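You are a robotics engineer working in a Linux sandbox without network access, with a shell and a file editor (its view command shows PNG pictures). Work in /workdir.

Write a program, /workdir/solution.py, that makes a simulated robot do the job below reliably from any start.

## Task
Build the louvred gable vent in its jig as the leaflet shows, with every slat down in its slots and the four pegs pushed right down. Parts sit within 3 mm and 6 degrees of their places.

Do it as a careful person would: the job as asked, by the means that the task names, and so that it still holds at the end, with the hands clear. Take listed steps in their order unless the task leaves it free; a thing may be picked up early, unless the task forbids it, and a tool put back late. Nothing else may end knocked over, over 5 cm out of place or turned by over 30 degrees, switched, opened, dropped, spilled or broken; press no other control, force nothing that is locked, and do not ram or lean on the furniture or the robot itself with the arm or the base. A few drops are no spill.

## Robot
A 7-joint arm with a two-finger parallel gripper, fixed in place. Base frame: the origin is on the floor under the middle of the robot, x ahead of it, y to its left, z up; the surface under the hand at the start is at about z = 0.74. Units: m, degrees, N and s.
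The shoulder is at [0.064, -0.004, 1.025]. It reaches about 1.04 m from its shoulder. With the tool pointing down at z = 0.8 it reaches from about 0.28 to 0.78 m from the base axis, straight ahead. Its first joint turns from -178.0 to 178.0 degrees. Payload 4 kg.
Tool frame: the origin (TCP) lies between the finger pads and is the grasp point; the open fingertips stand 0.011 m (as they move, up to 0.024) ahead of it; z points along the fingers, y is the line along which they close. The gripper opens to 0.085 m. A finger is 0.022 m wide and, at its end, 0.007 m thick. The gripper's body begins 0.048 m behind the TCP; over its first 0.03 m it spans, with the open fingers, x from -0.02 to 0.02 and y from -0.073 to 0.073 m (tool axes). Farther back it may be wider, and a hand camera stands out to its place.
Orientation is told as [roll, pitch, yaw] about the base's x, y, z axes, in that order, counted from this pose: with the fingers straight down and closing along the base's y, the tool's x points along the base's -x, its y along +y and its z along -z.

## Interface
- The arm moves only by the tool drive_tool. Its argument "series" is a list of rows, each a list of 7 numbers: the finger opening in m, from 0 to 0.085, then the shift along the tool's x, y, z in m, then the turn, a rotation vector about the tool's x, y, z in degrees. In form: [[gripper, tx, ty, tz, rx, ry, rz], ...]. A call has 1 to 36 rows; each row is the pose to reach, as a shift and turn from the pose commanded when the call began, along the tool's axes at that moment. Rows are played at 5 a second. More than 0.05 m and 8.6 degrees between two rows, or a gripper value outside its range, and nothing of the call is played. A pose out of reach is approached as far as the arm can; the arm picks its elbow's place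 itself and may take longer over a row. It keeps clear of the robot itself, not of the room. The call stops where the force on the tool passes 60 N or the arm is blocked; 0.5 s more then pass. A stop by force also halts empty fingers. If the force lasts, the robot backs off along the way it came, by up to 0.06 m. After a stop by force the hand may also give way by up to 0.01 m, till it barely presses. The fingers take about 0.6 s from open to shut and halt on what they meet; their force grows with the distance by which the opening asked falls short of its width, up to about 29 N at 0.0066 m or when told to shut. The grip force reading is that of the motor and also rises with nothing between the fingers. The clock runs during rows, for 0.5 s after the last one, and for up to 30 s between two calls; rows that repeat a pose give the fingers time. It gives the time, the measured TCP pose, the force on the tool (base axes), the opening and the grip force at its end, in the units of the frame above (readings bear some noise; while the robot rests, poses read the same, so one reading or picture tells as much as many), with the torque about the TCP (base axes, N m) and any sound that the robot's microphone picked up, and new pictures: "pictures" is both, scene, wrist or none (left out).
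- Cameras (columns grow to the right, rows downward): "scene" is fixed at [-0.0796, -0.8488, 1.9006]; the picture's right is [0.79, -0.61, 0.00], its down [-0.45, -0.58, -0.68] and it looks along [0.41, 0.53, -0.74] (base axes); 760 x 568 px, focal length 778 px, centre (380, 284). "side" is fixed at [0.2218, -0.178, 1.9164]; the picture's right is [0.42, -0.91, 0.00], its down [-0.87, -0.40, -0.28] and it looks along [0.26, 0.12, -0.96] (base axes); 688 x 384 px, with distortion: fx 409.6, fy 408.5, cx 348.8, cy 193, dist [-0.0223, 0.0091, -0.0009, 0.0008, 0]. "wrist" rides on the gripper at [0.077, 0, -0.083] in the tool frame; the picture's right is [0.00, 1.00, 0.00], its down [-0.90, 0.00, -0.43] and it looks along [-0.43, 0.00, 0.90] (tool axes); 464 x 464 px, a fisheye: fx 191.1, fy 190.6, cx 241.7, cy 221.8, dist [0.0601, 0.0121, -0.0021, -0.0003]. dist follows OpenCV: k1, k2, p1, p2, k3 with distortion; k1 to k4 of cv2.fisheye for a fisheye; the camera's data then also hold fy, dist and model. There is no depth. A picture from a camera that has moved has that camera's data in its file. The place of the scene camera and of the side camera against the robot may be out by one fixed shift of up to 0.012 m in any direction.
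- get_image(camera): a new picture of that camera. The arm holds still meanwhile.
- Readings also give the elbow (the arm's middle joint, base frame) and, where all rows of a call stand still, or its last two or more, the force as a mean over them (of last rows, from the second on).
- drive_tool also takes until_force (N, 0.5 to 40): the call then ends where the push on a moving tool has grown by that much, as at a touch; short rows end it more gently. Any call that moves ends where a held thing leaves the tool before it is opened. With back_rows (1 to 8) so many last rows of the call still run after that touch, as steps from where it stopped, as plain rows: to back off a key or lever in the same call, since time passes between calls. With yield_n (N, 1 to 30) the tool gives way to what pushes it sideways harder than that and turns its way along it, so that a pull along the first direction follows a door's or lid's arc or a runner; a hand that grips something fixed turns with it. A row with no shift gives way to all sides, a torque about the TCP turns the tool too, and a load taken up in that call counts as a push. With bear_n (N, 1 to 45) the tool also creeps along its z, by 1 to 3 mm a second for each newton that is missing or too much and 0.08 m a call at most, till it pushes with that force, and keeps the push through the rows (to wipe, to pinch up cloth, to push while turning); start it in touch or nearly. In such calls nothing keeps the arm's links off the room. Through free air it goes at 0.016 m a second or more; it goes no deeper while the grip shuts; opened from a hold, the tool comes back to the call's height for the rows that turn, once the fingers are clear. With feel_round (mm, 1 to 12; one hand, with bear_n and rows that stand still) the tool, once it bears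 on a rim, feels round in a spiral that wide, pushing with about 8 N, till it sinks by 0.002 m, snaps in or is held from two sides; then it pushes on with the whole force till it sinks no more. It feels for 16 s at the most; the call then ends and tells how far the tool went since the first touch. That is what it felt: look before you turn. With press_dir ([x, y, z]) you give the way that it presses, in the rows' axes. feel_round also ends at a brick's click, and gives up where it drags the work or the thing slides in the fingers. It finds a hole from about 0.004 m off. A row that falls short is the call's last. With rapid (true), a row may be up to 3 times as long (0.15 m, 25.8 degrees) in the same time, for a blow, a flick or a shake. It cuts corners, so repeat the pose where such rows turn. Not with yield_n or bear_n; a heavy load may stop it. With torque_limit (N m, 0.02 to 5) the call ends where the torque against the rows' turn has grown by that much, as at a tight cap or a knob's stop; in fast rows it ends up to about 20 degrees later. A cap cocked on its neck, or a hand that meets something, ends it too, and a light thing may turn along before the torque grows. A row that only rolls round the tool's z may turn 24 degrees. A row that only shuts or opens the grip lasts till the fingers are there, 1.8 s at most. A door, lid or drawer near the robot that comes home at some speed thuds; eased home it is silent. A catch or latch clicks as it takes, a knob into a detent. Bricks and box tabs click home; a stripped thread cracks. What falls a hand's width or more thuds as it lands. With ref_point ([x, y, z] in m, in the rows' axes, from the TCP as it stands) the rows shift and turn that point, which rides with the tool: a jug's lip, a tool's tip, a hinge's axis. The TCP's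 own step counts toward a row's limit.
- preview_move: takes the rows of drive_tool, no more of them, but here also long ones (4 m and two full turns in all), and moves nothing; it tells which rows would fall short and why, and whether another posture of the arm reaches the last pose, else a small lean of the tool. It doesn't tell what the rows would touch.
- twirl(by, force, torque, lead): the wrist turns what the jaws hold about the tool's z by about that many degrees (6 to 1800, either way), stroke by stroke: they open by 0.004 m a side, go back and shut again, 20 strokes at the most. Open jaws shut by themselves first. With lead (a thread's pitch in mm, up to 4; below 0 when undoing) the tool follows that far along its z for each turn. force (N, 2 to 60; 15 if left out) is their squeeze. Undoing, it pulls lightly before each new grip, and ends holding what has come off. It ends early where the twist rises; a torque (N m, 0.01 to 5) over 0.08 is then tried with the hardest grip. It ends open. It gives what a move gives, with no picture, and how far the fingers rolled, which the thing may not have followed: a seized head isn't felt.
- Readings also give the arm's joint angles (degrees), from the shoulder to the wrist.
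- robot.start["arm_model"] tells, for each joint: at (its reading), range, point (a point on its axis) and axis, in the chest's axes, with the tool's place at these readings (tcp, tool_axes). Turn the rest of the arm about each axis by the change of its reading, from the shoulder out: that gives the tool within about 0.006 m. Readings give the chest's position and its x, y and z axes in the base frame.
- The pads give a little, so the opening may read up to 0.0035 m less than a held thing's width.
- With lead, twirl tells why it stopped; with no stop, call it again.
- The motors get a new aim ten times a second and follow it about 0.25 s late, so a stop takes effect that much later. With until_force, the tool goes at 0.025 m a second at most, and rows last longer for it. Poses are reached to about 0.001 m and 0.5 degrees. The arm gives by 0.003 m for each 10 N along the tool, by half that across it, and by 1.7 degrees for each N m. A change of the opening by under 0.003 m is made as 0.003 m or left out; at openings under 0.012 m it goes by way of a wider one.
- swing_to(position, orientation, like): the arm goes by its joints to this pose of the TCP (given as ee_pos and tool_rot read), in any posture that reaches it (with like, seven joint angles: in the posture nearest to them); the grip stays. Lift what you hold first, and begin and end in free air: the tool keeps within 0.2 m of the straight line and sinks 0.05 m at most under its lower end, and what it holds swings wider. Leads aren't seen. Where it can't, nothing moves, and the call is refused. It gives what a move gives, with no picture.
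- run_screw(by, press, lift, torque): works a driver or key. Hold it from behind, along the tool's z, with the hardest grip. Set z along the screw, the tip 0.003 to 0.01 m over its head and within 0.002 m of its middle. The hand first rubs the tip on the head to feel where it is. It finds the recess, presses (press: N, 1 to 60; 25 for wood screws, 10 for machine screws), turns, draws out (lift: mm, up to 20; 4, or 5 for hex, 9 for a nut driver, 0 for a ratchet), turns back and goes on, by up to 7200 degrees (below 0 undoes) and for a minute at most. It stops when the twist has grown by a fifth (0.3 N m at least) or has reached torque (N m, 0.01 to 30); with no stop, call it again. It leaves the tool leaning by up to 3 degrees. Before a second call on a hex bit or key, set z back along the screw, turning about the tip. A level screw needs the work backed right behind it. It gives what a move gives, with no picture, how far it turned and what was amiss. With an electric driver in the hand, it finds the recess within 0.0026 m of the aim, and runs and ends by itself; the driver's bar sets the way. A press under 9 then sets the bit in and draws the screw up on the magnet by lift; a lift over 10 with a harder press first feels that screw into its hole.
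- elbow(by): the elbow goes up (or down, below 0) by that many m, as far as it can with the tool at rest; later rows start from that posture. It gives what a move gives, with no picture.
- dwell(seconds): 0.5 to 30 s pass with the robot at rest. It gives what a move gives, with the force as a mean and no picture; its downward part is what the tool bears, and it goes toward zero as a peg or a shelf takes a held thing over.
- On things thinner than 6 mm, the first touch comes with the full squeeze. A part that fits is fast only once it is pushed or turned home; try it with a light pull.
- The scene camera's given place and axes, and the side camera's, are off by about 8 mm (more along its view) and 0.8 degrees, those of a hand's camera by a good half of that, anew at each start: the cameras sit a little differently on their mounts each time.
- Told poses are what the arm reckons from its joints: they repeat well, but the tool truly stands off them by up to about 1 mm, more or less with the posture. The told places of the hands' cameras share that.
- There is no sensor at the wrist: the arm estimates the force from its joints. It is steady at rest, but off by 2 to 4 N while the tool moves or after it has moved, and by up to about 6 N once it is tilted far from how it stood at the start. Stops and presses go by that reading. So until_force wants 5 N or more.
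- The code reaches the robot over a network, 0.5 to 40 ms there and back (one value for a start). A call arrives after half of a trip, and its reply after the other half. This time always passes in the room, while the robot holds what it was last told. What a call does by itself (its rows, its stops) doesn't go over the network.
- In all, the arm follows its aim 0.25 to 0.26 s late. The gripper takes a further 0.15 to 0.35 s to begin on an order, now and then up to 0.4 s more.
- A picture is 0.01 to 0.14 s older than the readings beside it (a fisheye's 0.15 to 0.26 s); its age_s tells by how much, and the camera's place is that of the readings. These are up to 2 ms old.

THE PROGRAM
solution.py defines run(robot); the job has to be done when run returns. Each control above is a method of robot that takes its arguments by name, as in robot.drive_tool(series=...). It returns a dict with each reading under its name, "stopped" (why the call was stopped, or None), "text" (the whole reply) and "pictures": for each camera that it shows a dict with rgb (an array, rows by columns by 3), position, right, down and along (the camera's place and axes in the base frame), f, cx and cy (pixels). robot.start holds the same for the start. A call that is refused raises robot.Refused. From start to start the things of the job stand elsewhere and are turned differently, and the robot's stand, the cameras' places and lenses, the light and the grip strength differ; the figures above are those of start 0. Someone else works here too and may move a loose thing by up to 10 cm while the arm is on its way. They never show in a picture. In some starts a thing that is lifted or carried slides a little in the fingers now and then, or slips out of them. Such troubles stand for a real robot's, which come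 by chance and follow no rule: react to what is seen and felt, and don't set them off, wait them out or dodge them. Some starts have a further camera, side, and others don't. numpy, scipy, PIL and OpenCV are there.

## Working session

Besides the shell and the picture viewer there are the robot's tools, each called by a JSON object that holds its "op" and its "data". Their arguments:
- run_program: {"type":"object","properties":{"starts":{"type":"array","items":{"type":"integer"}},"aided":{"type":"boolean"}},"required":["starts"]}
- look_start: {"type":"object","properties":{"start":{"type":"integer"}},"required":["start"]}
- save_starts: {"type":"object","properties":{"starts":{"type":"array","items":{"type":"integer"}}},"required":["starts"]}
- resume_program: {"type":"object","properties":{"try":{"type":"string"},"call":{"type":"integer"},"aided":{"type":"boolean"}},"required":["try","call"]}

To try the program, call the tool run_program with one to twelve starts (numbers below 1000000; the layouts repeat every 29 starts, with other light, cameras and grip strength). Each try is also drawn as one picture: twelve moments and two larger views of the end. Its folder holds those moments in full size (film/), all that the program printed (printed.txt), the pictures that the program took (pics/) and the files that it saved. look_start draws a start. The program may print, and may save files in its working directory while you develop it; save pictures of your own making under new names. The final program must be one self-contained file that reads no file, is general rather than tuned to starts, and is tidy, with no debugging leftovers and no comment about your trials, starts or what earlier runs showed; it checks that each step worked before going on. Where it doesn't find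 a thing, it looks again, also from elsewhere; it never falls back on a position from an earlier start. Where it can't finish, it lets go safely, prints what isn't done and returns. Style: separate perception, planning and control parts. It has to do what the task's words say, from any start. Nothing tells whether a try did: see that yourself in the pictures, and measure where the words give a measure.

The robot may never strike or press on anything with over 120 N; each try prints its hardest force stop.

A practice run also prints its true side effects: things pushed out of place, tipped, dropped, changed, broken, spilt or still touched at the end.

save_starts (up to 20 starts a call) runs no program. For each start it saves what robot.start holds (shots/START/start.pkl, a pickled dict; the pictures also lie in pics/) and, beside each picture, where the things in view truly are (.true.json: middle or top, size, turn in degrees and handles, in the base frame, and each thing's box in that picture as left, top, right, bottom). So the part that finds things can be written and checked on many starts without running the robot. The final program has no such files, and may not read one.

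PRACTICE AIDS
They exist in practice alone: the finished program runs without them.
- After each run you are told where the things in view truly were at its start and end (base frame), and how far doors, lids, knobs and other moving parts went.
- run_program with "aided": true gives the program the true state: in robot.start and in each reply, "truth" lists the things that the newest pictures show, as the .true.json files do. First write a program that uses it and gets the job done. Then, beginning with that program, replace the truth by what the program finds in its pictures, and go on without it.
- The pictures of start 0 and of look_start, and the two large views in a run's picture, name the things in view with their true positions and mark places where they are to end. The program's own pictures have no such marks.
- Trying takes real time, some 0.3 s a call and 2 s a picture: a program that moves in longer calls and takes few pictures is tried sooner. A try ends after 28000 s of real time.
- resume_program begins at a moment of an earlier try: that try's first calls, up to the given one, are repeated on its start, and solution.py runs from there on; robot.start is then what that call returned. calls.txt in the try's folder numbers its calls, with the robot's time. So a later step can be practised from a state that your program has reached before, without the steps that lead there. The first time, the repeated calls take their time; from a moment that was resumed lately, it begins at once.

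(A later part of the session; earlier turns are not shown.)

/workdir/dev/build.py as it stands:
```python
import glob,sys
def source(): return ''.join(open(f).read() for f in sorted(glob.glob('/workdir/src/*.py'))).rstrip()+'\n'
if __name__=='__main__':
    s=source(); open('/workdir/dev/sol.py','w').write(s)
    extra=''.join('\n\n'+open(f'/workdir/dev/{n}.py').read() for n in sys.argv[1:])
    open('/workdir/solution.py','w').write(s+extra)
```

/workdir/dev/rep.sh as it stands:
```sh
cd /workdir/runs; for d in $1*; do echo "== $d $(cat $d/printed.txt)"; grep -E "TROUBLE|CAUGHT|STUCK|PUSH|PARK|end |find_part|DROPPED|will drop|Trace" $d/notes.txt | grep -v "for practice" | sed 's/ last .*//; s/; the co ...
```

```bash
cd /workdir; cat src/40_control.py src/50_job.py; cd dev; python3 build.py x_dev x_fall x_drop
```

```text
# ----------------------------------------------------------------------------------------------
# Control
# ----------------------------------------------------------------------------------------------

class Trouble(Exception):
    """A step didn't work out."""


class Slipped(Trouble):
    """The held part has left the fingers."""


class Reversed(Trouble):
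    """A close look has shown that a part lies end for end."""


class Arm:
    """Moves the tool through poses in the base frame, and takes pictures."""

    def __init__(self, robot):
        self.robot, self.kinematics, self.eye = robot, Kinematics(robot.start), Eye()
        self.reading = robot.start
        self.aim = self.pose        # the commanded pose, from which rows count
        self.grip = min(WIDE, self.reading["opening"])
        self.holding = 0.0          # the width of what is held

    @property
    def pose(self):
        return tool_pose(self.reading)

    @property
    def opening(self):
        return self.reading["opening"]

    def play(self, poses, touching=False, **options):
        """Plays poses as rows of one call; tells whether all of them were reached."""
        start, length = self.aim, distance_between(self.aim, poses[-1])
        steps = [inverse(start) @ pose for pose in poses]
        rows = [[float(v) for v in (self.grip, *step[:3, 3], *rotation_vector(step))] for step in steps]
        self.reading = self.robot.drive_tool(series=rows, **options)
        miss = (poses[-1] - self.pose)[:3, 3]
        arrived = not self.reading["stopped"] and (touching or np.linalg.norm(miss) < 0.004 + length / 50)
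        if not arrived:
            way = [blend(a, b, share) for a, b in zip([start] + poses, poses) for share in np.linspace(0, 1, 11)]
            nearest = min(way, key=lambda pose: distance_between(pose, self.pose))
            self.aim = nearest if distance_between(nearest, self.pose) < 0.003 else self.pose
        elif touching or length < 0.001:
            self.aim = poses[-1]
        else:       # after a short move a miss is mostly scatter, after a long one it is drift
            self.aim = shift(*miss * 0.6 / (1 + (length / 0.08) ** 2)) @ self.pose
        if self.opening < self.holding - 0.0035:
            self.holding = 0.0
            raise Slipped("it slipped out of the fingers")
        return arrived

    def follow(self, poses, step=0.035, swing=7.0, **options):
        """Goes through poses in straight lines, at most a step and a swing in each row."""
        rows, last = [], self.aim
        for pose in poses:
            count = 1 + int(max(distance_between(last, pose) / step, angle_between(last, pose) / swing))
            rows += [blend(last, pose, (k + 1) / count) for k in range(count)]
            last = pose
        while rows:
            part = list(itertools.takewhile(lambda pose: angle_between(self.aim, pose) < 150, rows[:36]))
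            rows = rows[len(part):]
            if not self.play(part, **options):
                return False
        return True

    def swing(self, pose):
        """Goes to a pose by the joints, into the posture with the elbow up."""
        self.reading = self.robot.swing_to(position=[float(v) for v in pose[:3, 3]],
                                           orientation=[float(v) for v in tool_angles(pose)],
                                           like=[float(v) for v in self.kinematics.joints(pose)])
        self.aim = self.pose

        if abs(opening - self.grip) > 0.001:
            self.grip, self.holding = opening, 0.0
            self.play([self.aim] * 3)

    def look(self):
        """A view from where the arm stands, once it is at rest."""
        self.play([self.aim], pictures="wrist")
        return View(self.reading["pictures"]["wrist"], self.opening, self.eye)


class Scout:
    """Takes the hand over the table, and keeps the bench up to date from what its camera sees."""

    # Places of the camera in the jig's frame: (x, y, z, bearing) for the jig, (x, y) for the kit.
    JIG_SPOTS = ((0.1, -0.03, 0.27, 0), (0, -0.06, 0.3, 90), (-0.1, -0.03, 0.27, 180),
                 (-0.13, 0, 0.21, 165), (0, 0.03, 0.21, 90), (0.13, 0, 0.21, 15))
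    KIT_SPOTS = (((0.3, -0.1), (0.55, -0.05), (0.33, 0.08), (0, -0.2), (-0.3, -0.12), (-0.3, 0.08), (-0.5, 0.03)),
                 ((-0.5, -0.15), (-0.4, 0), (-0.15, -0.2), (0.15, -0.2), (0.42, 0), (0.5, -0.2), (0.55, 0.1)))

    def __init__(self, arm, bench):
        self.arm, self.bench = arm, bench
        self.fresh = []     # bodies that the last look around has borne out

    def travel(self, goal, load=None):
        arm = self.arm
        poses = route(arm.kinematics, arm.aim, goal, arm.opening, load, self.bench.bodies())
        if poses is None:
            raise Trouble("there is no free way for the arm")
        if not arm.follow(poses):
            raise Trouble("the arm was stopped on its way")

    def view_from(self, position, bearing=None):
        """A list with the view from about a position, or else from higher up; empty if the arm can't get there."""
        for rise in 0, 0.1, 0.2:
            pose = plan_view(self.arm.kinematics, np.add(position, rise * Z), bearing)
            if pose is not None and clearance(hand_at(pose, WIDE), self.bench.bodies()) >= 0.02:
                with contextlib.suppress(Trouble):
                    self.travel(pose)
                    self.arm.set_grip(WIDE)
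                    return [self.arm.look()]
        return []

    def survey_jig(self):
        """Looks round the arm till it finds the jig; gives the views taken."""
        arm, views = self.arm, []
        axis = arm.kinematics.shoulder * [1, 1, 0]
        for azimuth in (25, -25, 75, -75, 125, -125, -50, 0, 50):
            position = axis + apply(turn(azimuth * Z), (0.56, 0, TABLE_Z + 0.43))
            if not views:
                arm.swing(viewpoint(position, azimuth))
            views += self.view_from(position)
            arm.eye.balance(views)
            frame = find_jig(views[-2:], axis + apply(turn(azimuth * Z), 0.3 * X), 0.75) if len(views) > 1 else None
            if frame is not None:
                close = [view for *spot, bearing in self.JIG_SPOTS
                         for view in self.view_from(apply(frame, spot), heading(frame[:3, 0]) + bearing)]
                if self.bench.find_jig(views, close, frame, arm.eye):
                    return views + close
        raise Trouble("the jig is not to be seen")

    def survey_kit(self, views):
        """Looks all over the table for what is missing."""
        jig = self.bench.jig
        for spots, needed in zip(self.KIT_SPOTS, (0.45, 0.38)):
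            views = views + [view for spot in spots for view in self.view_from(apply(jig.pose, (*spot, 0.3)))]
            self.bench.search(views, jig.centre, 0.8, needed)
            if not self.bench.missing:
                break

    def look_around(self, doubted):
        """Checks a doubted body and the things about it, and looks for any that have gone."""
        middle, before = doubted.centre, self.bench.bodies()
        views = [view for x, y in ((0.08, 0), (0, 0.08), (-0.08, 0), (0, -0.08))
                 for view in self.view_from((middle[0] + x, middle[1] + y, TABLE_Z + 0.24))]
        if views:
            self.bench.review(views, doubted)
            self.bench.search(views, middle, 0.35, 0.55)
        if self.bench.missing:
            self.survey_kit(views)
        self.fresh = self.bench.near(doubted) + [body for body in self.bench.loose if body not in before]

    def confirm(self, views, body):
        axis = body.axis
        if not self.bench.confirm(views, body) and body not in self.fresh:
            raise Trouble("it is not where it was")
        if body.axis @ axis < 0:
            raise Reversed("it lies the other way round")

    def inspect(self, part, bearing=None):
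        """Makes sure from above that a low part, or its holder, still is in its place; gives the views."""
        if part.highest > TABLE_Z + 0.14:
            return []
        views = self.view_from((*part.centre[:2], part.highest + 0.17), bearing)
        self.confirm(views, part.holder or part)
        return views


class Builder:
    """Surveys the table, then takes the parts one by one and seats them."""

    def __init__(self, robot):
        self.arm, self.bench = Arm(robot), Bench()
        self.scout, self.kinematics = Scout(self.arm, self.bench), self.arm.kinematics
        self.held = self.origin = self.grasp = None     # the part in the hand, as it lay, and how it is held
        self.goal = None                                # the told tool pose at which it would be in its seat
        self.doubt = None                               # a body that may have moved, with others near it
        self.step = "finding the kit"

    def build(self):
        self.scout.survey_kit(self.scout.survey_jig())
        for seat in seats(self.bench):
            self.step = seat.label
            self.install(seat)

    def install(self, seat):
        """Brings a part into a seat, by as many moves as that takes; after a trouble it takes stock."""
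        self.scout.fresh = []
        for _ in range(12):
            try:
                self.take_stock()
                if self.work_towards(seat):
                    return
                reason = "no part can be brought there"
            except Trouble as trouble:
                reason = str(trouble)
                if isinstance(trouble, Reversed):
                    self.doubt = None
        raise Trouble(reason)

    def work_towards(self, seat):
        """Makes the best move towards filling a seat; tells whether it is filled."""
        plan = next(filter(None, plans_for(self.kinematics, self.bench, seat)), None)
        if plan is None:
            self.doubt = (self.bench.parts(seat.shape) + [self.bench.jig])[0]
        elif isinstance(plan, Push):
            self.push(*plan)
        elif plan.seat is not seat:
            self.take(plan.part, plan.grasp, seat)
            self.park(plan.seat, plan.grasp.seated)
        else:
            self.take(plan.part, plan.grasp, seat)
            self.put(seat, plan.grasp.seated, plan.grasp.short)
            self.check(seat)
            return True
        return False

    def take_stock(self):
        """Empties the hand, and finds out where things are after a trouble."""
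        if self.held and self.arm.holding:
            self.park(Parking(self.origin))
            self.doubt = self.origin
        if self.held:
            self.held, self.doubt = None, Body(self.held.shape, self.arm.pose @ self.held.pose)
            self.bench.stray(self.origin, self.doubt.pose, False)
        if self.doubt is not None:
            self.scout.look_around(self.doubt)
            self.doubt = None

    def push(self, part, way, opening, start, dragging):
        """Shifts a part a way along the table, with the fingertips behind it or pressed on it."""
        arm, planned = self.arm, part.centre.copy()
        self.doubt = part
        self.scout.inspect(part)
        start = shift(*(part.centre - planned)[:2]) @ start
        arm.set_grip(opening)
        self.scout.travel(raised(start, 0.05))
        if dragging:
            arm.follow([raised(start, -0.008)], step=0.004, until_force=5, touching=True)
            start = raised(arm.pose, -0.003)
            arm.follow([start, start, shift(*way) @ start], step=0.005, until_force=25, touching=True)
            part.pose = shift(*(arm.pose - start)[:2, 3]) @ part.pose
        elif arm.follow([start], step=0.005, until_force=8):
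            arm.follow([shift(*way) @ start], step=0.005, until_force=15)
            gone = max(distance_between(arm.pose, start) - PUSH_GAP, 0)
            part.pose = shift(*gone * unit(way)) @ part.pose
            arm.follow([shift(*-PUSH_GAP * unit(way)) @ arm.aim], step=0.005)
        arm.follow([raised(arm.aim, 0.04)], step=0.01)

    def take(self, part, grasp, seat):
        """Takes a part and lifts it off."""
        arm, bench, hold = self.arm, self.bench, grasp.hold
        self.doubt = part
        views = self.scout.inspect(part, heading((part.pose @ grasp.taken @ hold.pose)[:3, 0]))
        part.tried.append(part.pose @ grasp.taken @ hold.pose)
        arm.set_grip(grasp.opening)
        self.scout.travel(hold.clear_of(part.pose @ grasp.taken))
        self.scout.confirm(views + [arm.look()], part)
        above, goal = hold.clear_of(part.pose @ grasp.taken), part.pose @ grasp.taken @ hold.pose
        arm.follow([blend(above, goal, 0.2), goal], step=0.005, until_force=8)
        if distance_between(arm.pose, goal) < 0.003:
            arm.set_grip(0.0)
        if not -0.004 < arm.opening - hold.width < 0.002:
            arm.set_grip(grasp.opening)
            arm.follow([above], step=0.01)
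            raise Trouble("the fingers missed it")
        view = arm.look()
        bench.pick(part)
        part.pose = part.pose @ grasp.taken
        self.held, self.origin, self.grasp, self.doubt = in_hand(view, part, hold.pose, bench.bodies()), part, grasp, None
        arm.holding = arm.opening
        lift = (seat.travel + 0.01) * seat.up if distance_between(part.pose, seat.pose) < 0.03 else 0.03 * Z
        if not arm.follow([shift(*lift) @ arm.aim], step=0.01, until_force=20):
            raise Trouble("it is stuck")

    def aim(self, seat, spin):
        """Looks at the held part and its seat, and works out afresh the goal of the tool."""
        view = self.arm.look()
        if self.held.shape not in SMALL:
            locate_held(view, self.held, self.bench.bodies())
            if self.grasp.hold.bite(self.held) < 0.005 and not isinstance(seat, Parking):
                raise Trouble("it has slid too far in the fingers")
        self.bench.sight(view, self.held, PINCHED)
        self.goal = seat.pose @ spin @ inverse(self.held.pose) @ inverse(view.slack)

    def put(self, seat, spin, short):
        """Puts the held part in a seat, lets go, and draws the hand off."""
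        arm = self.arm
        self.goal = seat.pose @ spin @ inverse(self.held.pose)
        self.scout.travel(seat.backed_out(self.goal, seat.travel + 0.025), self.held)
        self.aim(seat, spin)
        for attempt in range(4):
            small = seat.shape in SMALL
            reach = 0.0012 + 0.0006 * attempt * small
            arm.follow([seat.backed_out(self.goal, seat.travel + (0.016 if small else 0.008))], step=0.01)
            self.aim(seat, spin)
            try:
                if self.enter(seat, spin, reach) and self.lower(seat, short, reach):
                    break
            except Slipped:     # it may have dropped into its seat; the check will tell
                break
        else:
            arm.follow([seat.backed_out(self.goal, seat.travel + 0.025)], step=0.01)
            raise Trouble("it doesn't go in")
        arm.set_grip(self.grasp.hold.width + RELEASE)
        self.held = None
        arm.follow([arm.aim @ shift(*self.grasp.hold.out)], step=0.01)

    def park(self, parking, spin=UPRIGHT):
        self.put(parking, spin, 0.0)
        self.bench.stray(parking.body, parking.pose, True)

    def height(self, seat, points=((0, 0, 0),)):
        """How far short of the goal the tool is, or the highest of some points that ride with it."""
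        return float(np.max((apply(self.arm.pose, points) - apply(self.goal, points)) @ seat.up))

    def work_in(self, seat, start, reach):
        """Shakes the held part a little way in from a height; tells whether it went."""
        self.arm.play(wiggle(seat, self.goal, start, start - 0.004, reach), touching=True)
        return self.height(seat) < start - 0.0015

    def enter(self, seat, spin, reach):
        """Works the held part past the lips of its seat; tells whether both its ends got past."""
        for lip in seat.lips:
            free = self.arm.follow([seat.backed_out(self.goal, lip - 0.001)], step=0.003, until_force=8, touching=True)
            if not self.work_in(seat, (lip if free else self.height(seat)) - 0.001, reach):
                return False
            if seat.shape not in SMALL:     # an end that catches only swivels it in the fingers, unfelt
                self.aim(seat, spin)
                if self.height(seat, apply(self.held.pose, seat.shape.corners)) > lip - 0.0005:
                    return False
        return True

    def lower(self, seat, short, reach):
        """Works the held part down as far as it goes, or till it is short by some way; tells whether it may be let go."""
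        for _ in range(3):
            self.arm.follow([seat.backed_out(self.goal, short or -0.012)], step=0.0025, until_force=10, touching=True)
            height = self.height(seat)
            if height < max(short + 0.002, min(seat.secure, 0.016)) or not self.work_in(seat, height - 0.001, reach):
                break
        return self.height(seat) < seat.secure

    def press(self, seat):
        """Pushes a part home with the shut fingertips; tells how far it then stands out."""
        arm = self.arm
        top = plan_press(self.kinematics, seat, self.bench.bodies(), arm.aim)
        if top is None:
            raise Trouble("it can't be pushed home")
        arm.set_grip(0.0)
        self.scout.travel(seat.backed_out(top, seat.secure + 0.005))
        for force in (22 if seat.shape is PEG else 10, 35):
            arm.follow([seat.backed_out(top, -0.015)], step=0.002, until_force=force, touching=True)
            height = float((arm.pose - top)[:3, 3] @ seat.up)
            arm.follow([seat.backed_out(top, max(height, 0) + 0.02)], step=0.01)
            if height < 0.002:
                break
        return height

    def check(self, seat):
        """Makes sure that the part just put in is home: by touch if it is small, else by sight."""
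        part = Body(seat.shape, seat.pose, LEANING)
        if seat.shape in SMALL:
            part.pose = seat.backed_out(seat.pose, self.press(seat))
            there = (part.pose - seat.pose)[:3, 3] @ seat.up > -0.004
        else:
            there = self.bench.sight(self.arm.look(), part, RELEASED) > 0.6
        if there and distance_between(part.pose, seat.pose) < 0.0025 and angle_between(part.pose, seat.pose) < 1.5:
            self.bench.seated.append(Body(seat.shape, seat.pose))
            return
        self.doubt = part
        self.bench.stray(part, part.pose, there)
        raise Trouble("it doesn't sit in its place")

    def stand_clear(self):
        """Puts back whatever is in the hand, and lifts the hand off the work."""
        arm = self.arm
        with contextlib.suppress(Trouble):
            if arm.holding:
                self.park(Parking(self.origin))
        with contextlib.suppress(Trouble):
            if arm.holding:
                arm.follow([raised(arm.aim, TABLE_Z - arm.aim[2, 3])], step=0.005, until_force=8, touching=True)
                arm.set_grip(self.grasp.hold.width + RELEASE)
        arm.follow([raised(arm.aim, 0.1)])


def run(robot):
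    builder = Builder(robot)
    try:
        builder.build()
    except (Trouble, robot.Refused) as trouble:
        print(f"Not done: {builder.step} and all steps after it, because {trouble}.")
    builder.stand_clear()
```

{"op": "run_program", "data": {"starts": [102,107,100,104], "aided": true}}

```text
start 102: the program ran to its end; ended at 2166 s after 891 calls; force stops 0; side effects: vent peg on the floor; picture: runs/023_start102/film.png
truly, at the start (base frame, m): front jamb middle [0.321, -0.27, 0.765], turned -83.0 degrees; louvre slat middle [0.508, 0.233, 0.776], turned -66.0 degrees; louvre slat middle [0.523, 0.201, 0.776], turned -66.0 degrees; louvre slat middle [0.538, 0.168, 0.776], turned -66.0 degrees; louvre slat middle [0.552, 0.135, 0.776], turned -66.0 degrees; louvre slat middle [0.567, 0.102, 0.776], turned -66.0 degrees; louvre slat middle [0.582, 0.069, 0.776], turned -66.0 degrees; notched rail middle [0.524, -0.406, 0.765], turned 169.0 degrees; notched rail middle [0.604, -0.486, 0.765], turned -9.0 degrees; cover strip middle [0.508, -0.711, 0.747], turned -9.0 degrees; cover strip middle [0.448, -0.567, 0.747], turned -2.0 degrees; tall peg middle [0.335, 0.095, 0.79], turned -78.0 degrees; tall peg middle [0.343, 0.06, 0.79], turned -78.0 degrees; tall peg middle [0.35, 0.024, 0.79], turned -78.0 degrees; tall peg middle [0.358, -0.011, 0.79], turned -78.0 degrees; slat block middle [0.545, 0.151, 0.753], turned -66.0 degrees
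truly, at the end (base frame, m): front jamb middle [0.458, -0.18, 0.777], turned -90.0 degrees; louvre slat middle [0.536, -0.081, 0.777], turned 90.0 degrees; louvre slat middle [0.536, -0.119, 0.777], turned -90.0 degrees; louvre slat middle [0.535, -0.157, 0.777], turned -90.0 degrees; louvre slat middle [0.536, -0.195, 0.777], turned -90.0 degrees; louvre slat middle [0.536, -0.233, 0.777], turned -90.0 degrees; louvre slat middle [0.535, -0.271, 0.777], turned 90.0 degrees; notched rail middle [0.536, -0.32, 0.777], turned -180.0 degrees; notched rail middle [0.536, -0.04, 0.777], turned 0.0 degrees; cover strip middle [0.459, -0.181, 0.81], turned 90.0 degrees; cover strip middle [0.613, -0.18, 0.81], turned 90.0 degrees; tall peg middle [0.459, -0.32, 0.795], turned 99.0 degrees; tall peg middle [0.525, -0.338, 0.006], turned -129.0 degrees; tall peg middle [0.612, -0.04, 0.795], turned 99.0 degrees; tall peg middle [0.613, -0.32, 0.794], turned -79.0 degrees
gave up peg 4

start 107: the program ran to its end; ended at 1294 s after 542 calls; force stops 0; side effects: none; picture: runs/023_start107/film.png
truly, at the start (base frame, m): front jamb middle [0.356, 0.174, 0.765], turned 133.0 degrees; louvre slat middle [0.149, 0.61, 0.776], turned -11.0 degrees; louvre slat middle [0.184, 0.603, 0.776], turned -11.0 degrees; louvre slat middle [0.219, 0.596, 0.776], turned -11.0 degrees; louvre slat middle [0.255, 0.59, 0.776], turned -11.0 degrees; louvre slat middle [0.29, 0.583, 0.776], turned -11.0 degrees; louvre slat middle [0.325, 0.576, 0.776], turned -11.0 degrees; notched rail middle [0.685, 0.216, 0.765], turned 41.0 degrees; notched rail middle [0.744, 0.129, 0.765], turned 41.0 degrees; cover strip middle [0.719, 0.031, 0.747], turned 45.0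 degrees; cover strip middle [0.885, 0.035, 0.747], turned 45.0 degrees; tall peg middle [0.142, 0.413, 0.79], turned -47.0 degrees; tall peg middle [0.166, 0.387, 0.79], turned -47.0 degrees; tall peg middle [0.191, 0.36, 0.79], turned -47.0 degrees; tall peg middle [0.216, 0.334, 0.79], turned -47.0 degrees; narrow peg block middle [0.179, 0.373, 0.756], turned -47.0 degrees
truly, at the end (base frame, m): front jamb middle [0.451, 0.268, 0.777], turned -45.0 degrees; louvre slat middle [0.543, 0.285, 0.777], turned -45.0 degrees; louvre slat middle [0.57, 0.259, 0.777], turned 135.0 degrees; louvre slat middle [0.516, 0.311, 0.777], turned -45.0 degrees; louvre slat middle [0.49, 0.339, 0.777], turned 135.0 degrees; louvre slat middle [0.463, 0.366, 0.777], turned -45.0 degrees; louvre slat middle [0.436, 0.393, 0.777], turned -45.0 degrees; notched rail middle [0.407, 0.422, 0.777], turned 45.0 degrees; notched rail middle [0.605, 0.224, 0.777], turned 45.0 degrees; cover strip middle [0.56, 0.378, 0.81], turned 135.0 degrees; cover strip middle [0.451, 0.269, 0.81], turned 135.0 degrees; tall peg middle [0.659, 0.278, 0.795], turned -73.0 degrees; tall peg middle [0.461, 0.476, 0.795], turned -38.0 degrees; tall peg middle [0.55, 0.169, 0.795], turned -37.0 degrees; tall peg middle [0.352, 0.367, 0.795], turned -127.0 degrees; narrow peg block middle [0.179, 0.374, 0.756], turned -47.0 degrees

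start 100: the program ran to its end; ended at 1886 s after 703 calls; force stops 0; side effects: none; picture: runs/023_start100/film.png
truly, at the start (base frame, m): front jamb middle [0.378, -0.052, 0.765], turned -99.0 degrees; louvre slat middle [0.677, 0.424, 0.776], turned -118.0 degrees; louvre slat middle [0.66, 0.392, 0.776], turned -118.0 degrees; louvre slat middle [0.644, 0.36, 0.776], turned -118.0 degrees; louvre slat middle [0.627, 0.328, 0.776], turned -118.0 degrees; louvre slat middle [0.61, 0.296, 0.776], turned -118.0 degrees; louvre slat middle [0.593, 0.265, 0.776], turned -118.0 degrees; notched rail middle [0.547, -0.25, 0.765], turned -15.0 degrees; notched rail middle [0.502, -0.327, 0.765], turned 6.0 degrees; cover strip middle [0.459, -0.398, 0.747], turned -1.0 degrees; cover strip middle [0.482, -0.501, 0.747], turned 1.0 degrees; tall peg middle [0.426, 0.319, 0.79], turned -116.0 degrees; tall peg middle [0.41, 0.287, 0.79], turned -116.0 degrees; tall peg middle [0.395, 0.254, 0.79], turned -116.0 degrees; tall peg middle [0.379, 0.222, 0.79], turned -116.0 degrees; narrow peg block middle [0.402, 0.27, 0.756], turned -116.0 degrees
truly, at the end (base frame, m): front jamb middle [0.458, -0.03, 0.777], turned -90.0 degrees; louvre slat middle [0.536, -0.083, 0.777], turned -90.0 degrees; louvre slat middle [0.536, -0.045, 0.777], turned -90.0 degrees; louvre slat middle [0.536, -0.007, 0.777], turned -90.0 degrees; louvre slat middle [0.536, 0.031, 0.777], turned -90.0 degrees; louvre slat middle [0.536, -0.121, 0.777], turned 90.0 degrees; louvre slat middle [0.535, 0.069, 0.777], turned -90.0 degrees; notched rail middle [0.536, 0.11, 0.777], turned 0.0 degrees; notched rail middle [0.536, -0.17, 0.777], turned 0.0 degrees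; cover strip middle [0.613, -0.03, 0.81], turned 90.0 degrees; cover strip middle [0.459, -0.031, 0.81], turned 90.0 degrees; tall peg middle [0.459, 0.109, 0.795], turned 78.0 degrees; tall peg middle [0.459, -0.171, 0.795], turned 6.0 degrees; tall peg middle [0.613, 0.11, 0.795], turned 88.0 degrees; tall peg middle [0.612, -0.17, 0.795], turned -164.0 degrees; narrow peg block middle [0.402, 0.27, 0.756], turned -116.0 degrees

start 104: the program ran to its end; ended at 2398 s after 993 calls; force stops 0; side effects: none; picture: runs/023_start104/film.png
truly, at the start (base frame, m): front jamb middle [0.427, 0.273, 0.765], turned -38.0 degrees; louvre slat middle [0.251, 0.696, 0.776], turned -46.0 degrees; louvre slat middle [0.276, 0.67, 0.776], turned -46.0 degrees; louvre slat middle [0.301, 0.644, 0.776], turned -46.0 degrees; louvre slat middle [0.326, 0.618, 0.776], turned -46.0 degrees; louvre slat middle [0.351, 0.592, 0.776], turned -46.0 degrees; louvre slat middle [0.376, 0.567, 0.776], turned -46.0 degrees; notched rail middle [0.679, 0.241, 0.765], turned 50.0 degrees; notched rail middle [0.712, 0.184, 0.765], turned 42.0 degrees; cover strip middle [0.734, 0.13, 0.747], turned 45.0 degrees; cover strip middle [0.853, 0.055, 0.747], turned 42.0 degrees; tall peg middle [0.15, 0.533, 0.79], turned -37.0 degrees; tall peg middle [0.179, 0.511, 0.79], turned -37.0 degrees; tall peg middle [0.208, 0.49, 0.79], turned -37.0 degrees; tall peg middle [0.236, 0.468, 0.79], turned -37.0 degrees; narrow peg block middle [0.193, 0.501, 0.756], turned -37.0 degrees
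truly, at the end (base frame, m): front jamb middle [0.451, 0.337, 0.777], turned -45.0 degrees; louvre slat middle [0.412, 0.505, 0.79], turned 127.0 degrees; louvre slat middle [0.543, 0.355, 0.777], turned -45.0 degrees; louvre slat middle [0.516, 0.382, 0.777], turned -45.0 degrees; louvre slat middle [0.49, 0.409, 0.777], turned -45.0 degrees; louvre slat middle [0.463, 0.436, 0.777], turned -45.0 degrees; louvre slat middle [0.436, 0.463, 0.777], turned -45.0 degrees; notched rail middle [0.604, 0.294, 0.777], turned 45.0 degrees; notched rail middle [0.711, 0.186, 0.765], turned 43.0 degrees; cover strip middle [0.734, 0.13, 0.747], turned 45.0 degrees; cover strip middle [0.853, 0.055, 0.747], turned 42.0 degrees; tall peg middle [0.15, 0.533, 0.79], turned -37.0 degrees; tall peg middle [0.179, 0.511, 0.79], turned -37.0 degrees; tall peg middle [0.208, 0.49, 0.79], turned -37.0 degrees; tall peg middle [0.236, 0.468, 0.79], turned -37.0 degrees; back jamb middle [0.56, 0.447, 0.777], turned -45.0 degrees
gave up slat 6
Not done: rail 2 and all steps after it, because the fingers missed it.
```

```bash
cd /workdir/dev; bash rep.sh 023 60
```

```text
== 023_start100 
c40 v17   will drop front jamb
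c42 v17 DROPPED at row 7 [457.9 -22.7 837.1 h-89.60 t159.70]
c51 v21   find_part front jamb 0.822 [524.6 -34.6 763.8 h-84.08 t90.00]
c60 v24 PARK [377.8 -51.8 904.0 h80.82 t90.00]
c61 v24 TROUBLE it slipped out of the fingers | stopped in row 6: the held thing left the tool
c70 v28   find_part front jamb 0.813 [531.6 -35.3 763.7 h-85.16 t90.00]
c79 v31 PARK [377.8 -51.8 904.0 h80.82 t90.00]
c80 v31 TROUBLE it slipped out of the fingers | stopped in row 31: the held thing left the tool
c89 v35   find_part front jamb 0.716 [311.1 -93.4 772.0 h-2.56 t2.33]
c142 v50   will drop slat 2
c144 v50 DROPPED at row 10 [596.6 152.3 908.3 h-15.80 t164.31]
c153 v54   find_part slat 0.539 [565.8 181.1 751.2 h15.44 t100.17]
c167 v61   find_part slat 0.56 [565.8 180.9 751.1 h-164.22 t80.64]
c176 v64 PARK [390.6 27.2 812.0 h-54.18 t90.00]
c186 v67 TROUBLE it is not where it was | None
c212 v75   STUCK down 53.4 [-1.3, -0.2, 10.4]
c218 v76   STUCK down 53.6 [-2.9, -1.0, 8.0]
c224 v77   STUCK down 53.8 [-2.5, -0.6, 8.4]
c232 v78   STUCK down 51.1 [-3.1, 0.3, 9.9]
c233 v78 TROUBLE it doesn't go in | None
c233 v78 PARK [391.9 27.5 811.7 h26.64 t90.00]
c250 v84   find_part slat 0.315 [390.9 28.9 811.7 h33.53 t90.00]
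c264 v91   find_part slat 0.352 [579.3 -709.5 744.0 h0.07 t90.00]
c278 v98   find_part slat 0.316 [1051.0 -637.1 744.0 h159.75 t90.00]
c357 v116   will drop slat 5
c359 v116 DROPPED at row 15 [677.5 145.1 925.9 h-12.20 t172.18]
c368 v120   find_part slat 0.632 [387.6 33.7 811.7 h29.27 t90.00]
c368 v120   find_part slat 0.533 [609.4 195.3 767.9 h-13.34 t0.01]
c382 v127   find_part slat 0.584 [609.4 195.5 767.9 h-13.29 t0.01]
c408 v133 TROUBLE it is not where it was | None
c418 v137 TROUBLE there is no free way for the arm | None
c545 v176   will drop peg 1
c547 v176 DROPPED at row 9 [440.3 187.5 949.6 h38.80 t179.50]
c556 v180   find_part peg 0.575 [481.9 295.4 746.0 h-179.12 t90.00]
c561 v182 TROUBLE it lies the other way round | None
c565 v183 TROUBLE it lies the other way round | None
c625 v196   will drop peg 3
c627 v196 DROPPED at row 6 [450.9 222.9 945.8 h40.40 t179.33]
c636 v200   find_part peg 0.656 [475.6 193.1 746.0 h-39.43 t90.00]
c645 v203 PARK [502.2 -327.2 746.0 h51.36 t90.00]
c703 v215 end 1.89e+03 472 MB 563
== 023_start102 gave up peg 4
c61 v24   will drop slat 1
c63 v24 DROPPED at row 15 [548.5 44.3 904.0 h12.20 t158.75]
c72 v28   find_part slat 0.465 [532.9 58.5 786.3 h25.24 t15.22]
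c86 v35   find_part slat 0.762 [531.5 57.0 793.7 h23.71 t24.71]
c212 v63   will drop slat 6
c214 v63 DROPPED at row 6 [604.5 2.4 908.1 h16.00 t170.25]
c223 v67   find_part slat 0.83 [621.9 18.7 758.7 h5.62 t50.62]
c306 v91   will drop cover strip 1
c308 v91 DROPPED at row 14 [603.6 -264.4 882.1 h72.00 t170.70]
c317 v95   find_part cover strip 0.874 [595.7 -306.4 809.0 h62.61 t0.10]
c363 v110   will drop peg 1
c365 v110 DROPPED at row 11 [481.6 -84.0 967.4 h38.60 t179.46]
c374 v114   find_part peg 0.8 [452.0 -62.7 859.6 h-131.44 t0.00]
c430 v126   will drop peg 3
c432 v126 DROPPED at row 7 [372.4 35.8 949.8 h79.40 t179.39]
c441 v130   find_part peg 0.281 [515.3 -13.3 801.9 h142.43 t98.35]
c455 v137   find_part peg 0.316 [543.1 -18.5 771.5 h79.00 t88.02]
c469 v144   find_part peg 0.11 [506.8 476.6 764.8 h-93.31 t92.84]
c502 v153   find_part peg 0.0571 [237.9 54.3 746.0 h79.58 t90.00]
c516 v160   find_part peg 0.0397 [343.2 59.1 790.4 h99.17 t1.35]
c530 v167   find_part peg 0.0211 [343.4 59.4 790.5 h99.17 t0.59]
c538 v171   find_part peg 0.0329 [238.1 52.2 746.0 h-89.55 t90.00]
c552 v178   find_part peg 0.0356 [343.0 64.7 790.6 h99.17 t0.62]
c566 v185   find_part peg 0.157 [454.7 443.2 806.9 h-141.90 t94.23]
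c574 v189   find_part peg 0.0468 [237.8 55.1 746.0 h-83.92 t90.00]
c588 v196   find_part peg 0.039 [343.5 59.4 790.4 h99.17 t1.19]
c602 v203   find_part peg 0.0524 [343.1 59.3 790.4 h99.17 t1.05]
c610 v207   find_part peg 0.049 [243.5 48.6 750.5 h150.62 t100.41]
c624 v214   find_part peg 0.0402 [343.0 53.1 790.3 h99.16 t1.52]
c638 v221   find_part peg 0.0416 [343.6 51.7 790.3 h99.17 t1.25]
c646 v225   find_part peg 0.0548 [238.2 55.1 746.0 h-90.56 t90.00]
c660 v232   find_part peg 0.0328 [342.9 65.8 790.6 h99.17 t0.87]
c674 v239   find_part peg 0.0288 [343.1 59.4 790.4 h99.17 t1.08]
c682 v243   find_part peg 0.0655 [237.7 55.4 746.0 h-90.28 t90.00]
c696 v250   find_part peg 0.0422 [343.5 59.5 790.4 h99.17 t0.97]
c710 v257   find_part peg 0.0412 [343.6 51.7 790.4 h99.17 t0.55]
c718 v261   find_part peg 0.0488 [246.6 48.5 753.4 h91.80 t100.00]
c732 v268   find_part peg 0.0281 [343.9 51.8 790.4 h99.17 t0.80]
c746 v275   find_part peg 0.0259 [343.1 59.0 790.5 h99.17 t1.04]
c754 v279   find_part peg 0.0253 [240.6 55.6 748.2 h30.60 t97.60]
c768 v286   find_part peg 0.0387 [343.3 59.6 790.5 h99.17 t0.69]
c782 v293   find_part peg 0.0408 [343.6 52.4 790.4 h99.17 t0.45]
c790 v297   find_part peg 0.0272 [238.2 51.7 746.0 h-85.40 t90.00]
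c804 v304   find_part peg 0.135 [579.9 452.3 788.9 h-86.12 t89.32]
c818 v311   find_part peg 0.0274 [343.0 59.0 790.4 h99.17 t1.08]
c826 v315   find_part peg 0.0462 [358.5 -48.5 835.7 h173.67 t78.28]
c840 v322   find_part peg 0.0786 [550.9 505.6 759.8 h87.13 t89.68]
c854 v329   find_part peg 0.0274 [342.8 58.5 790.4 h99.17 t1.14]
c862 v333   find_part peg 0.0281 [255.7 35.6 761.3 h69.15 t69.81]
c876 v340   find_part peg 0.0568 [343.2 52.0 790.3 h99.17 t1.09]
c890 v347   find_part peg 0.0489 [343.3 53.0 790.4 h99.16 t1.57]
c890 v347 TROUBLE no part can be brought there | None
c891 v347 end 2.17e+03 396 MB 508
== 023_start104 gave up slat 6
Not done: rail 2 and all steps after it, because the fingers missed it.
c61 v24   will drop slat 1
c63 v24 DROPPED at row 6 [407.2 516.3 901.4 h45.50 t167.27]
c72 v28   find_part slat 0.683 [383.2 534.5 767.1 h44.47 t26.00]
c196 v56   will drop slat 6
c198 v56 DROPPED at row 14 [457.9 540.1 907.2 h44.10 t162.96]
c207 v60   find_part slat 0.427 [525.0 410.8 815.6 h45.84 t80.72]
c221 v67   find_part slat 0.452 [98.5 936.8 744.0 h45.08 t90.00]
c229 v71   find_part slat 0.391 [-55.4 1174.5 744.0 h146.76 t90.00]
c244 v78   find_part slat 0.347 [1017.1 -54.2 744.0 h46.11 t90.00]
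c258 v85   find_part slat 0.343 [1254.1 -267.2 744.0 h86.84 t90.00]
c266 v89   find_part slat 0.217 [540.9 248.3 744.0 h133.31 t90.00]
c280 v96   find_part slat 0.449 [98.9 937.5 744.0 h44.87 t90.00]
c294 v103   find_part slat 0.449 [98.9 937.5 744.0 h44.87 t90.00]
c303 v107   find_part slat 0.37 [362.4 1182.4 744.0 h159.60 t90.00]
c318 v114   find_part slat 0.31 [1018.2 -53.7 744.0 h45.93 t90.00]
c332 v121   find_part slat 0.377 [1254.3 -265.0 744.0 h94.01 t90.00]
c340 v125   find_part slat 0.186 [543.5 250.9 744.0 h129.91 t90.00]
c354 v132   find_part slat 0.511 [106.3 977.1 769.1 h44.77 t133.69]
c363 v134 TROUBLE the fingers missed it | None
c379 v139 TROUBLE the fingers missed it | None
c395 v144 TROUBLE the fingers missed it | None
c411 v149 TROUBLE the fingers missed it | None
c427 v154 TROUBLE the fingers missed it | None
c443 v159 TROUBLE the fingers missed it | None
c459 v164 TROUBLE the fingers missed it | None
c459 v164 TROUBLE the fingers missed it | None
c470 v167   will drop rail 1
c472 v167 DROPPED at row 7 [601.3 291.3 882.2 h45.40 t169.90]
c481 v171   find_part rail 0.869 [621.1 286.4 826.9 h46.18 t0.10]
c523 v185   CAUGHT 36.3 37.6 [-0.9, -5.1, 8.1]
c530 v187   CAUGHT 36.1 36.2 [-1.0, -6.0, 9.6]
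c537 v189   CAUGHT 36 36.4 [-0.5, -5.9, 8.3]
c541 v190   CAUGHT 54.2 54.9 [-2.4, -4.1, 6.4]
c542 v190 TROUBLE it doesn't go in | None
c542 v190 PARK [712.2 184.4 764.8 h41.67 t0.00]
c573 v201   CAUGHT 53.1 55 [-0.7, 0.0, 4.9]
c577 v202   CAUGHT 52.5 53.2 [-3.0, -0.6, 5.5]
c581 v203   CAUGHT 53.4 53.8 [-0.9, -1.7, 6.1]
c586 v205   CAUGHT 53.5 57.3 [1.6, -2.4, 6.3]
c587 v205 TROUBLE it doesn't go in | None
c587 v205 PARK [711.7 184.6 764.8 h41.63 t0.00]
c618 v216   CAUGHT 56.1 56.7 [-2.3, -2.8, 7.9]
c622 v217   CAUGHT 56.1 56.9 [-2.8, -2.7, 9.2]
c626 v218   CAUGHT 55.8 57.4 [-2.6, -2.3, 7.2]
c630 v219   CAUGHT 56.2 56.9 [-1.6, -1.8, 7.7]
c631 v219 TROUBLE it doesn't go in | None
c631 v219 PARK [711.7 184.8 764.8 h42.05 t0.01]
c663 v230   CAUGHT 55.9 57.2 [-3.4, -2.1, 7.8]
c667 v231   CAUGHT 55.7 56.6 [-2.9, -2.5, 8.4]
c671 v232   CAUGHT 55.9 56 [-3.7, -1.3, 7.1]
c676 v234   CAUGHT 52.4 54.2 [2.8, -2.5, 2.3]
c677 v234 TROUBLE it doesn't go in | None
c677 v234 PARK [712.0 185.6 765.1 h-137.68 t0.01]
c711 v246   CAUGHT 46.2 59.9 [0.3, -1.2, 2.9]
c716 v248   CAUGHT 47.3 57.4 [2.2, -2.6, 3.9]
c720 v249   CAUGHT 49.6 50.5 [2.0, -2.4, 7.4]
c724 v250   CAUGHT 49.7 51.3 [3.2, -2.0, 7.4]
c725 v250 TROUBLE it doesn't go in | None
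c725 v250 PARK [711.9 185.3 764.9 h42.49 t0.01]
c756 v261   CAUGHT 50.4 50.6 [4.2, -2.7, 7.1]
== 023_start107 
c108 v34   will drop slat 3
c110 v34 DROPPED at row 11 [384.5 490.1 900.7 h65.90 t164.33]
c119 v38   find_part slat 0.783 [370.1 480.1 751.0 h58.53 t99.84]
c128 v41 PARK [410.8 115.1 812.0 h178.32 t90.00]
c139 v44 TROUBLE it is not where it was | None
c201 v60   will drop slat 5
c203 v60 DROPPED at row 7 [277.1 568.0 901.1 h71.50 t173.48]
c212 v64   find_part slat 0.628 [254.7 514.5 762.6 h80.43 t88.87]
c244 v72 PARK [355.9 173.3 744.0 h-56.23 t90.00]
c262 v77 PARK [410.8 115.1 812.0 h178.32 t90.00]
c273 v80 TROUBLE it is not where it was | None
c378 v113   will drop cover strip 2
c380 v113 DROPPED at row 8 [781.8 124.9 908.6 h72.00 t154.49]
c389 v117   find_part cover strip 0.959 [818.4 113.7 747.8 h62.38 t0.00]
c417 v126   will drop peg 1
c419 v126 DROPPED at row 11 [356.4 449.4 957.3 h-48.10 t179.68]
c428 v130   find_part peg 0.666 [353.4 490.2 746.0 h23.08 t90.00]
c508 v148   will drop peg 4
c510 v148 DROPPED at row 9 [352.9 368.3 928.9 h-45.10 t179.90]
c519 v152   find_part peg 0.738 [293.5 313.9 746.0 h-91.99 t90.00]
c542 v157 end 1.29e+03 177 MB 269
```

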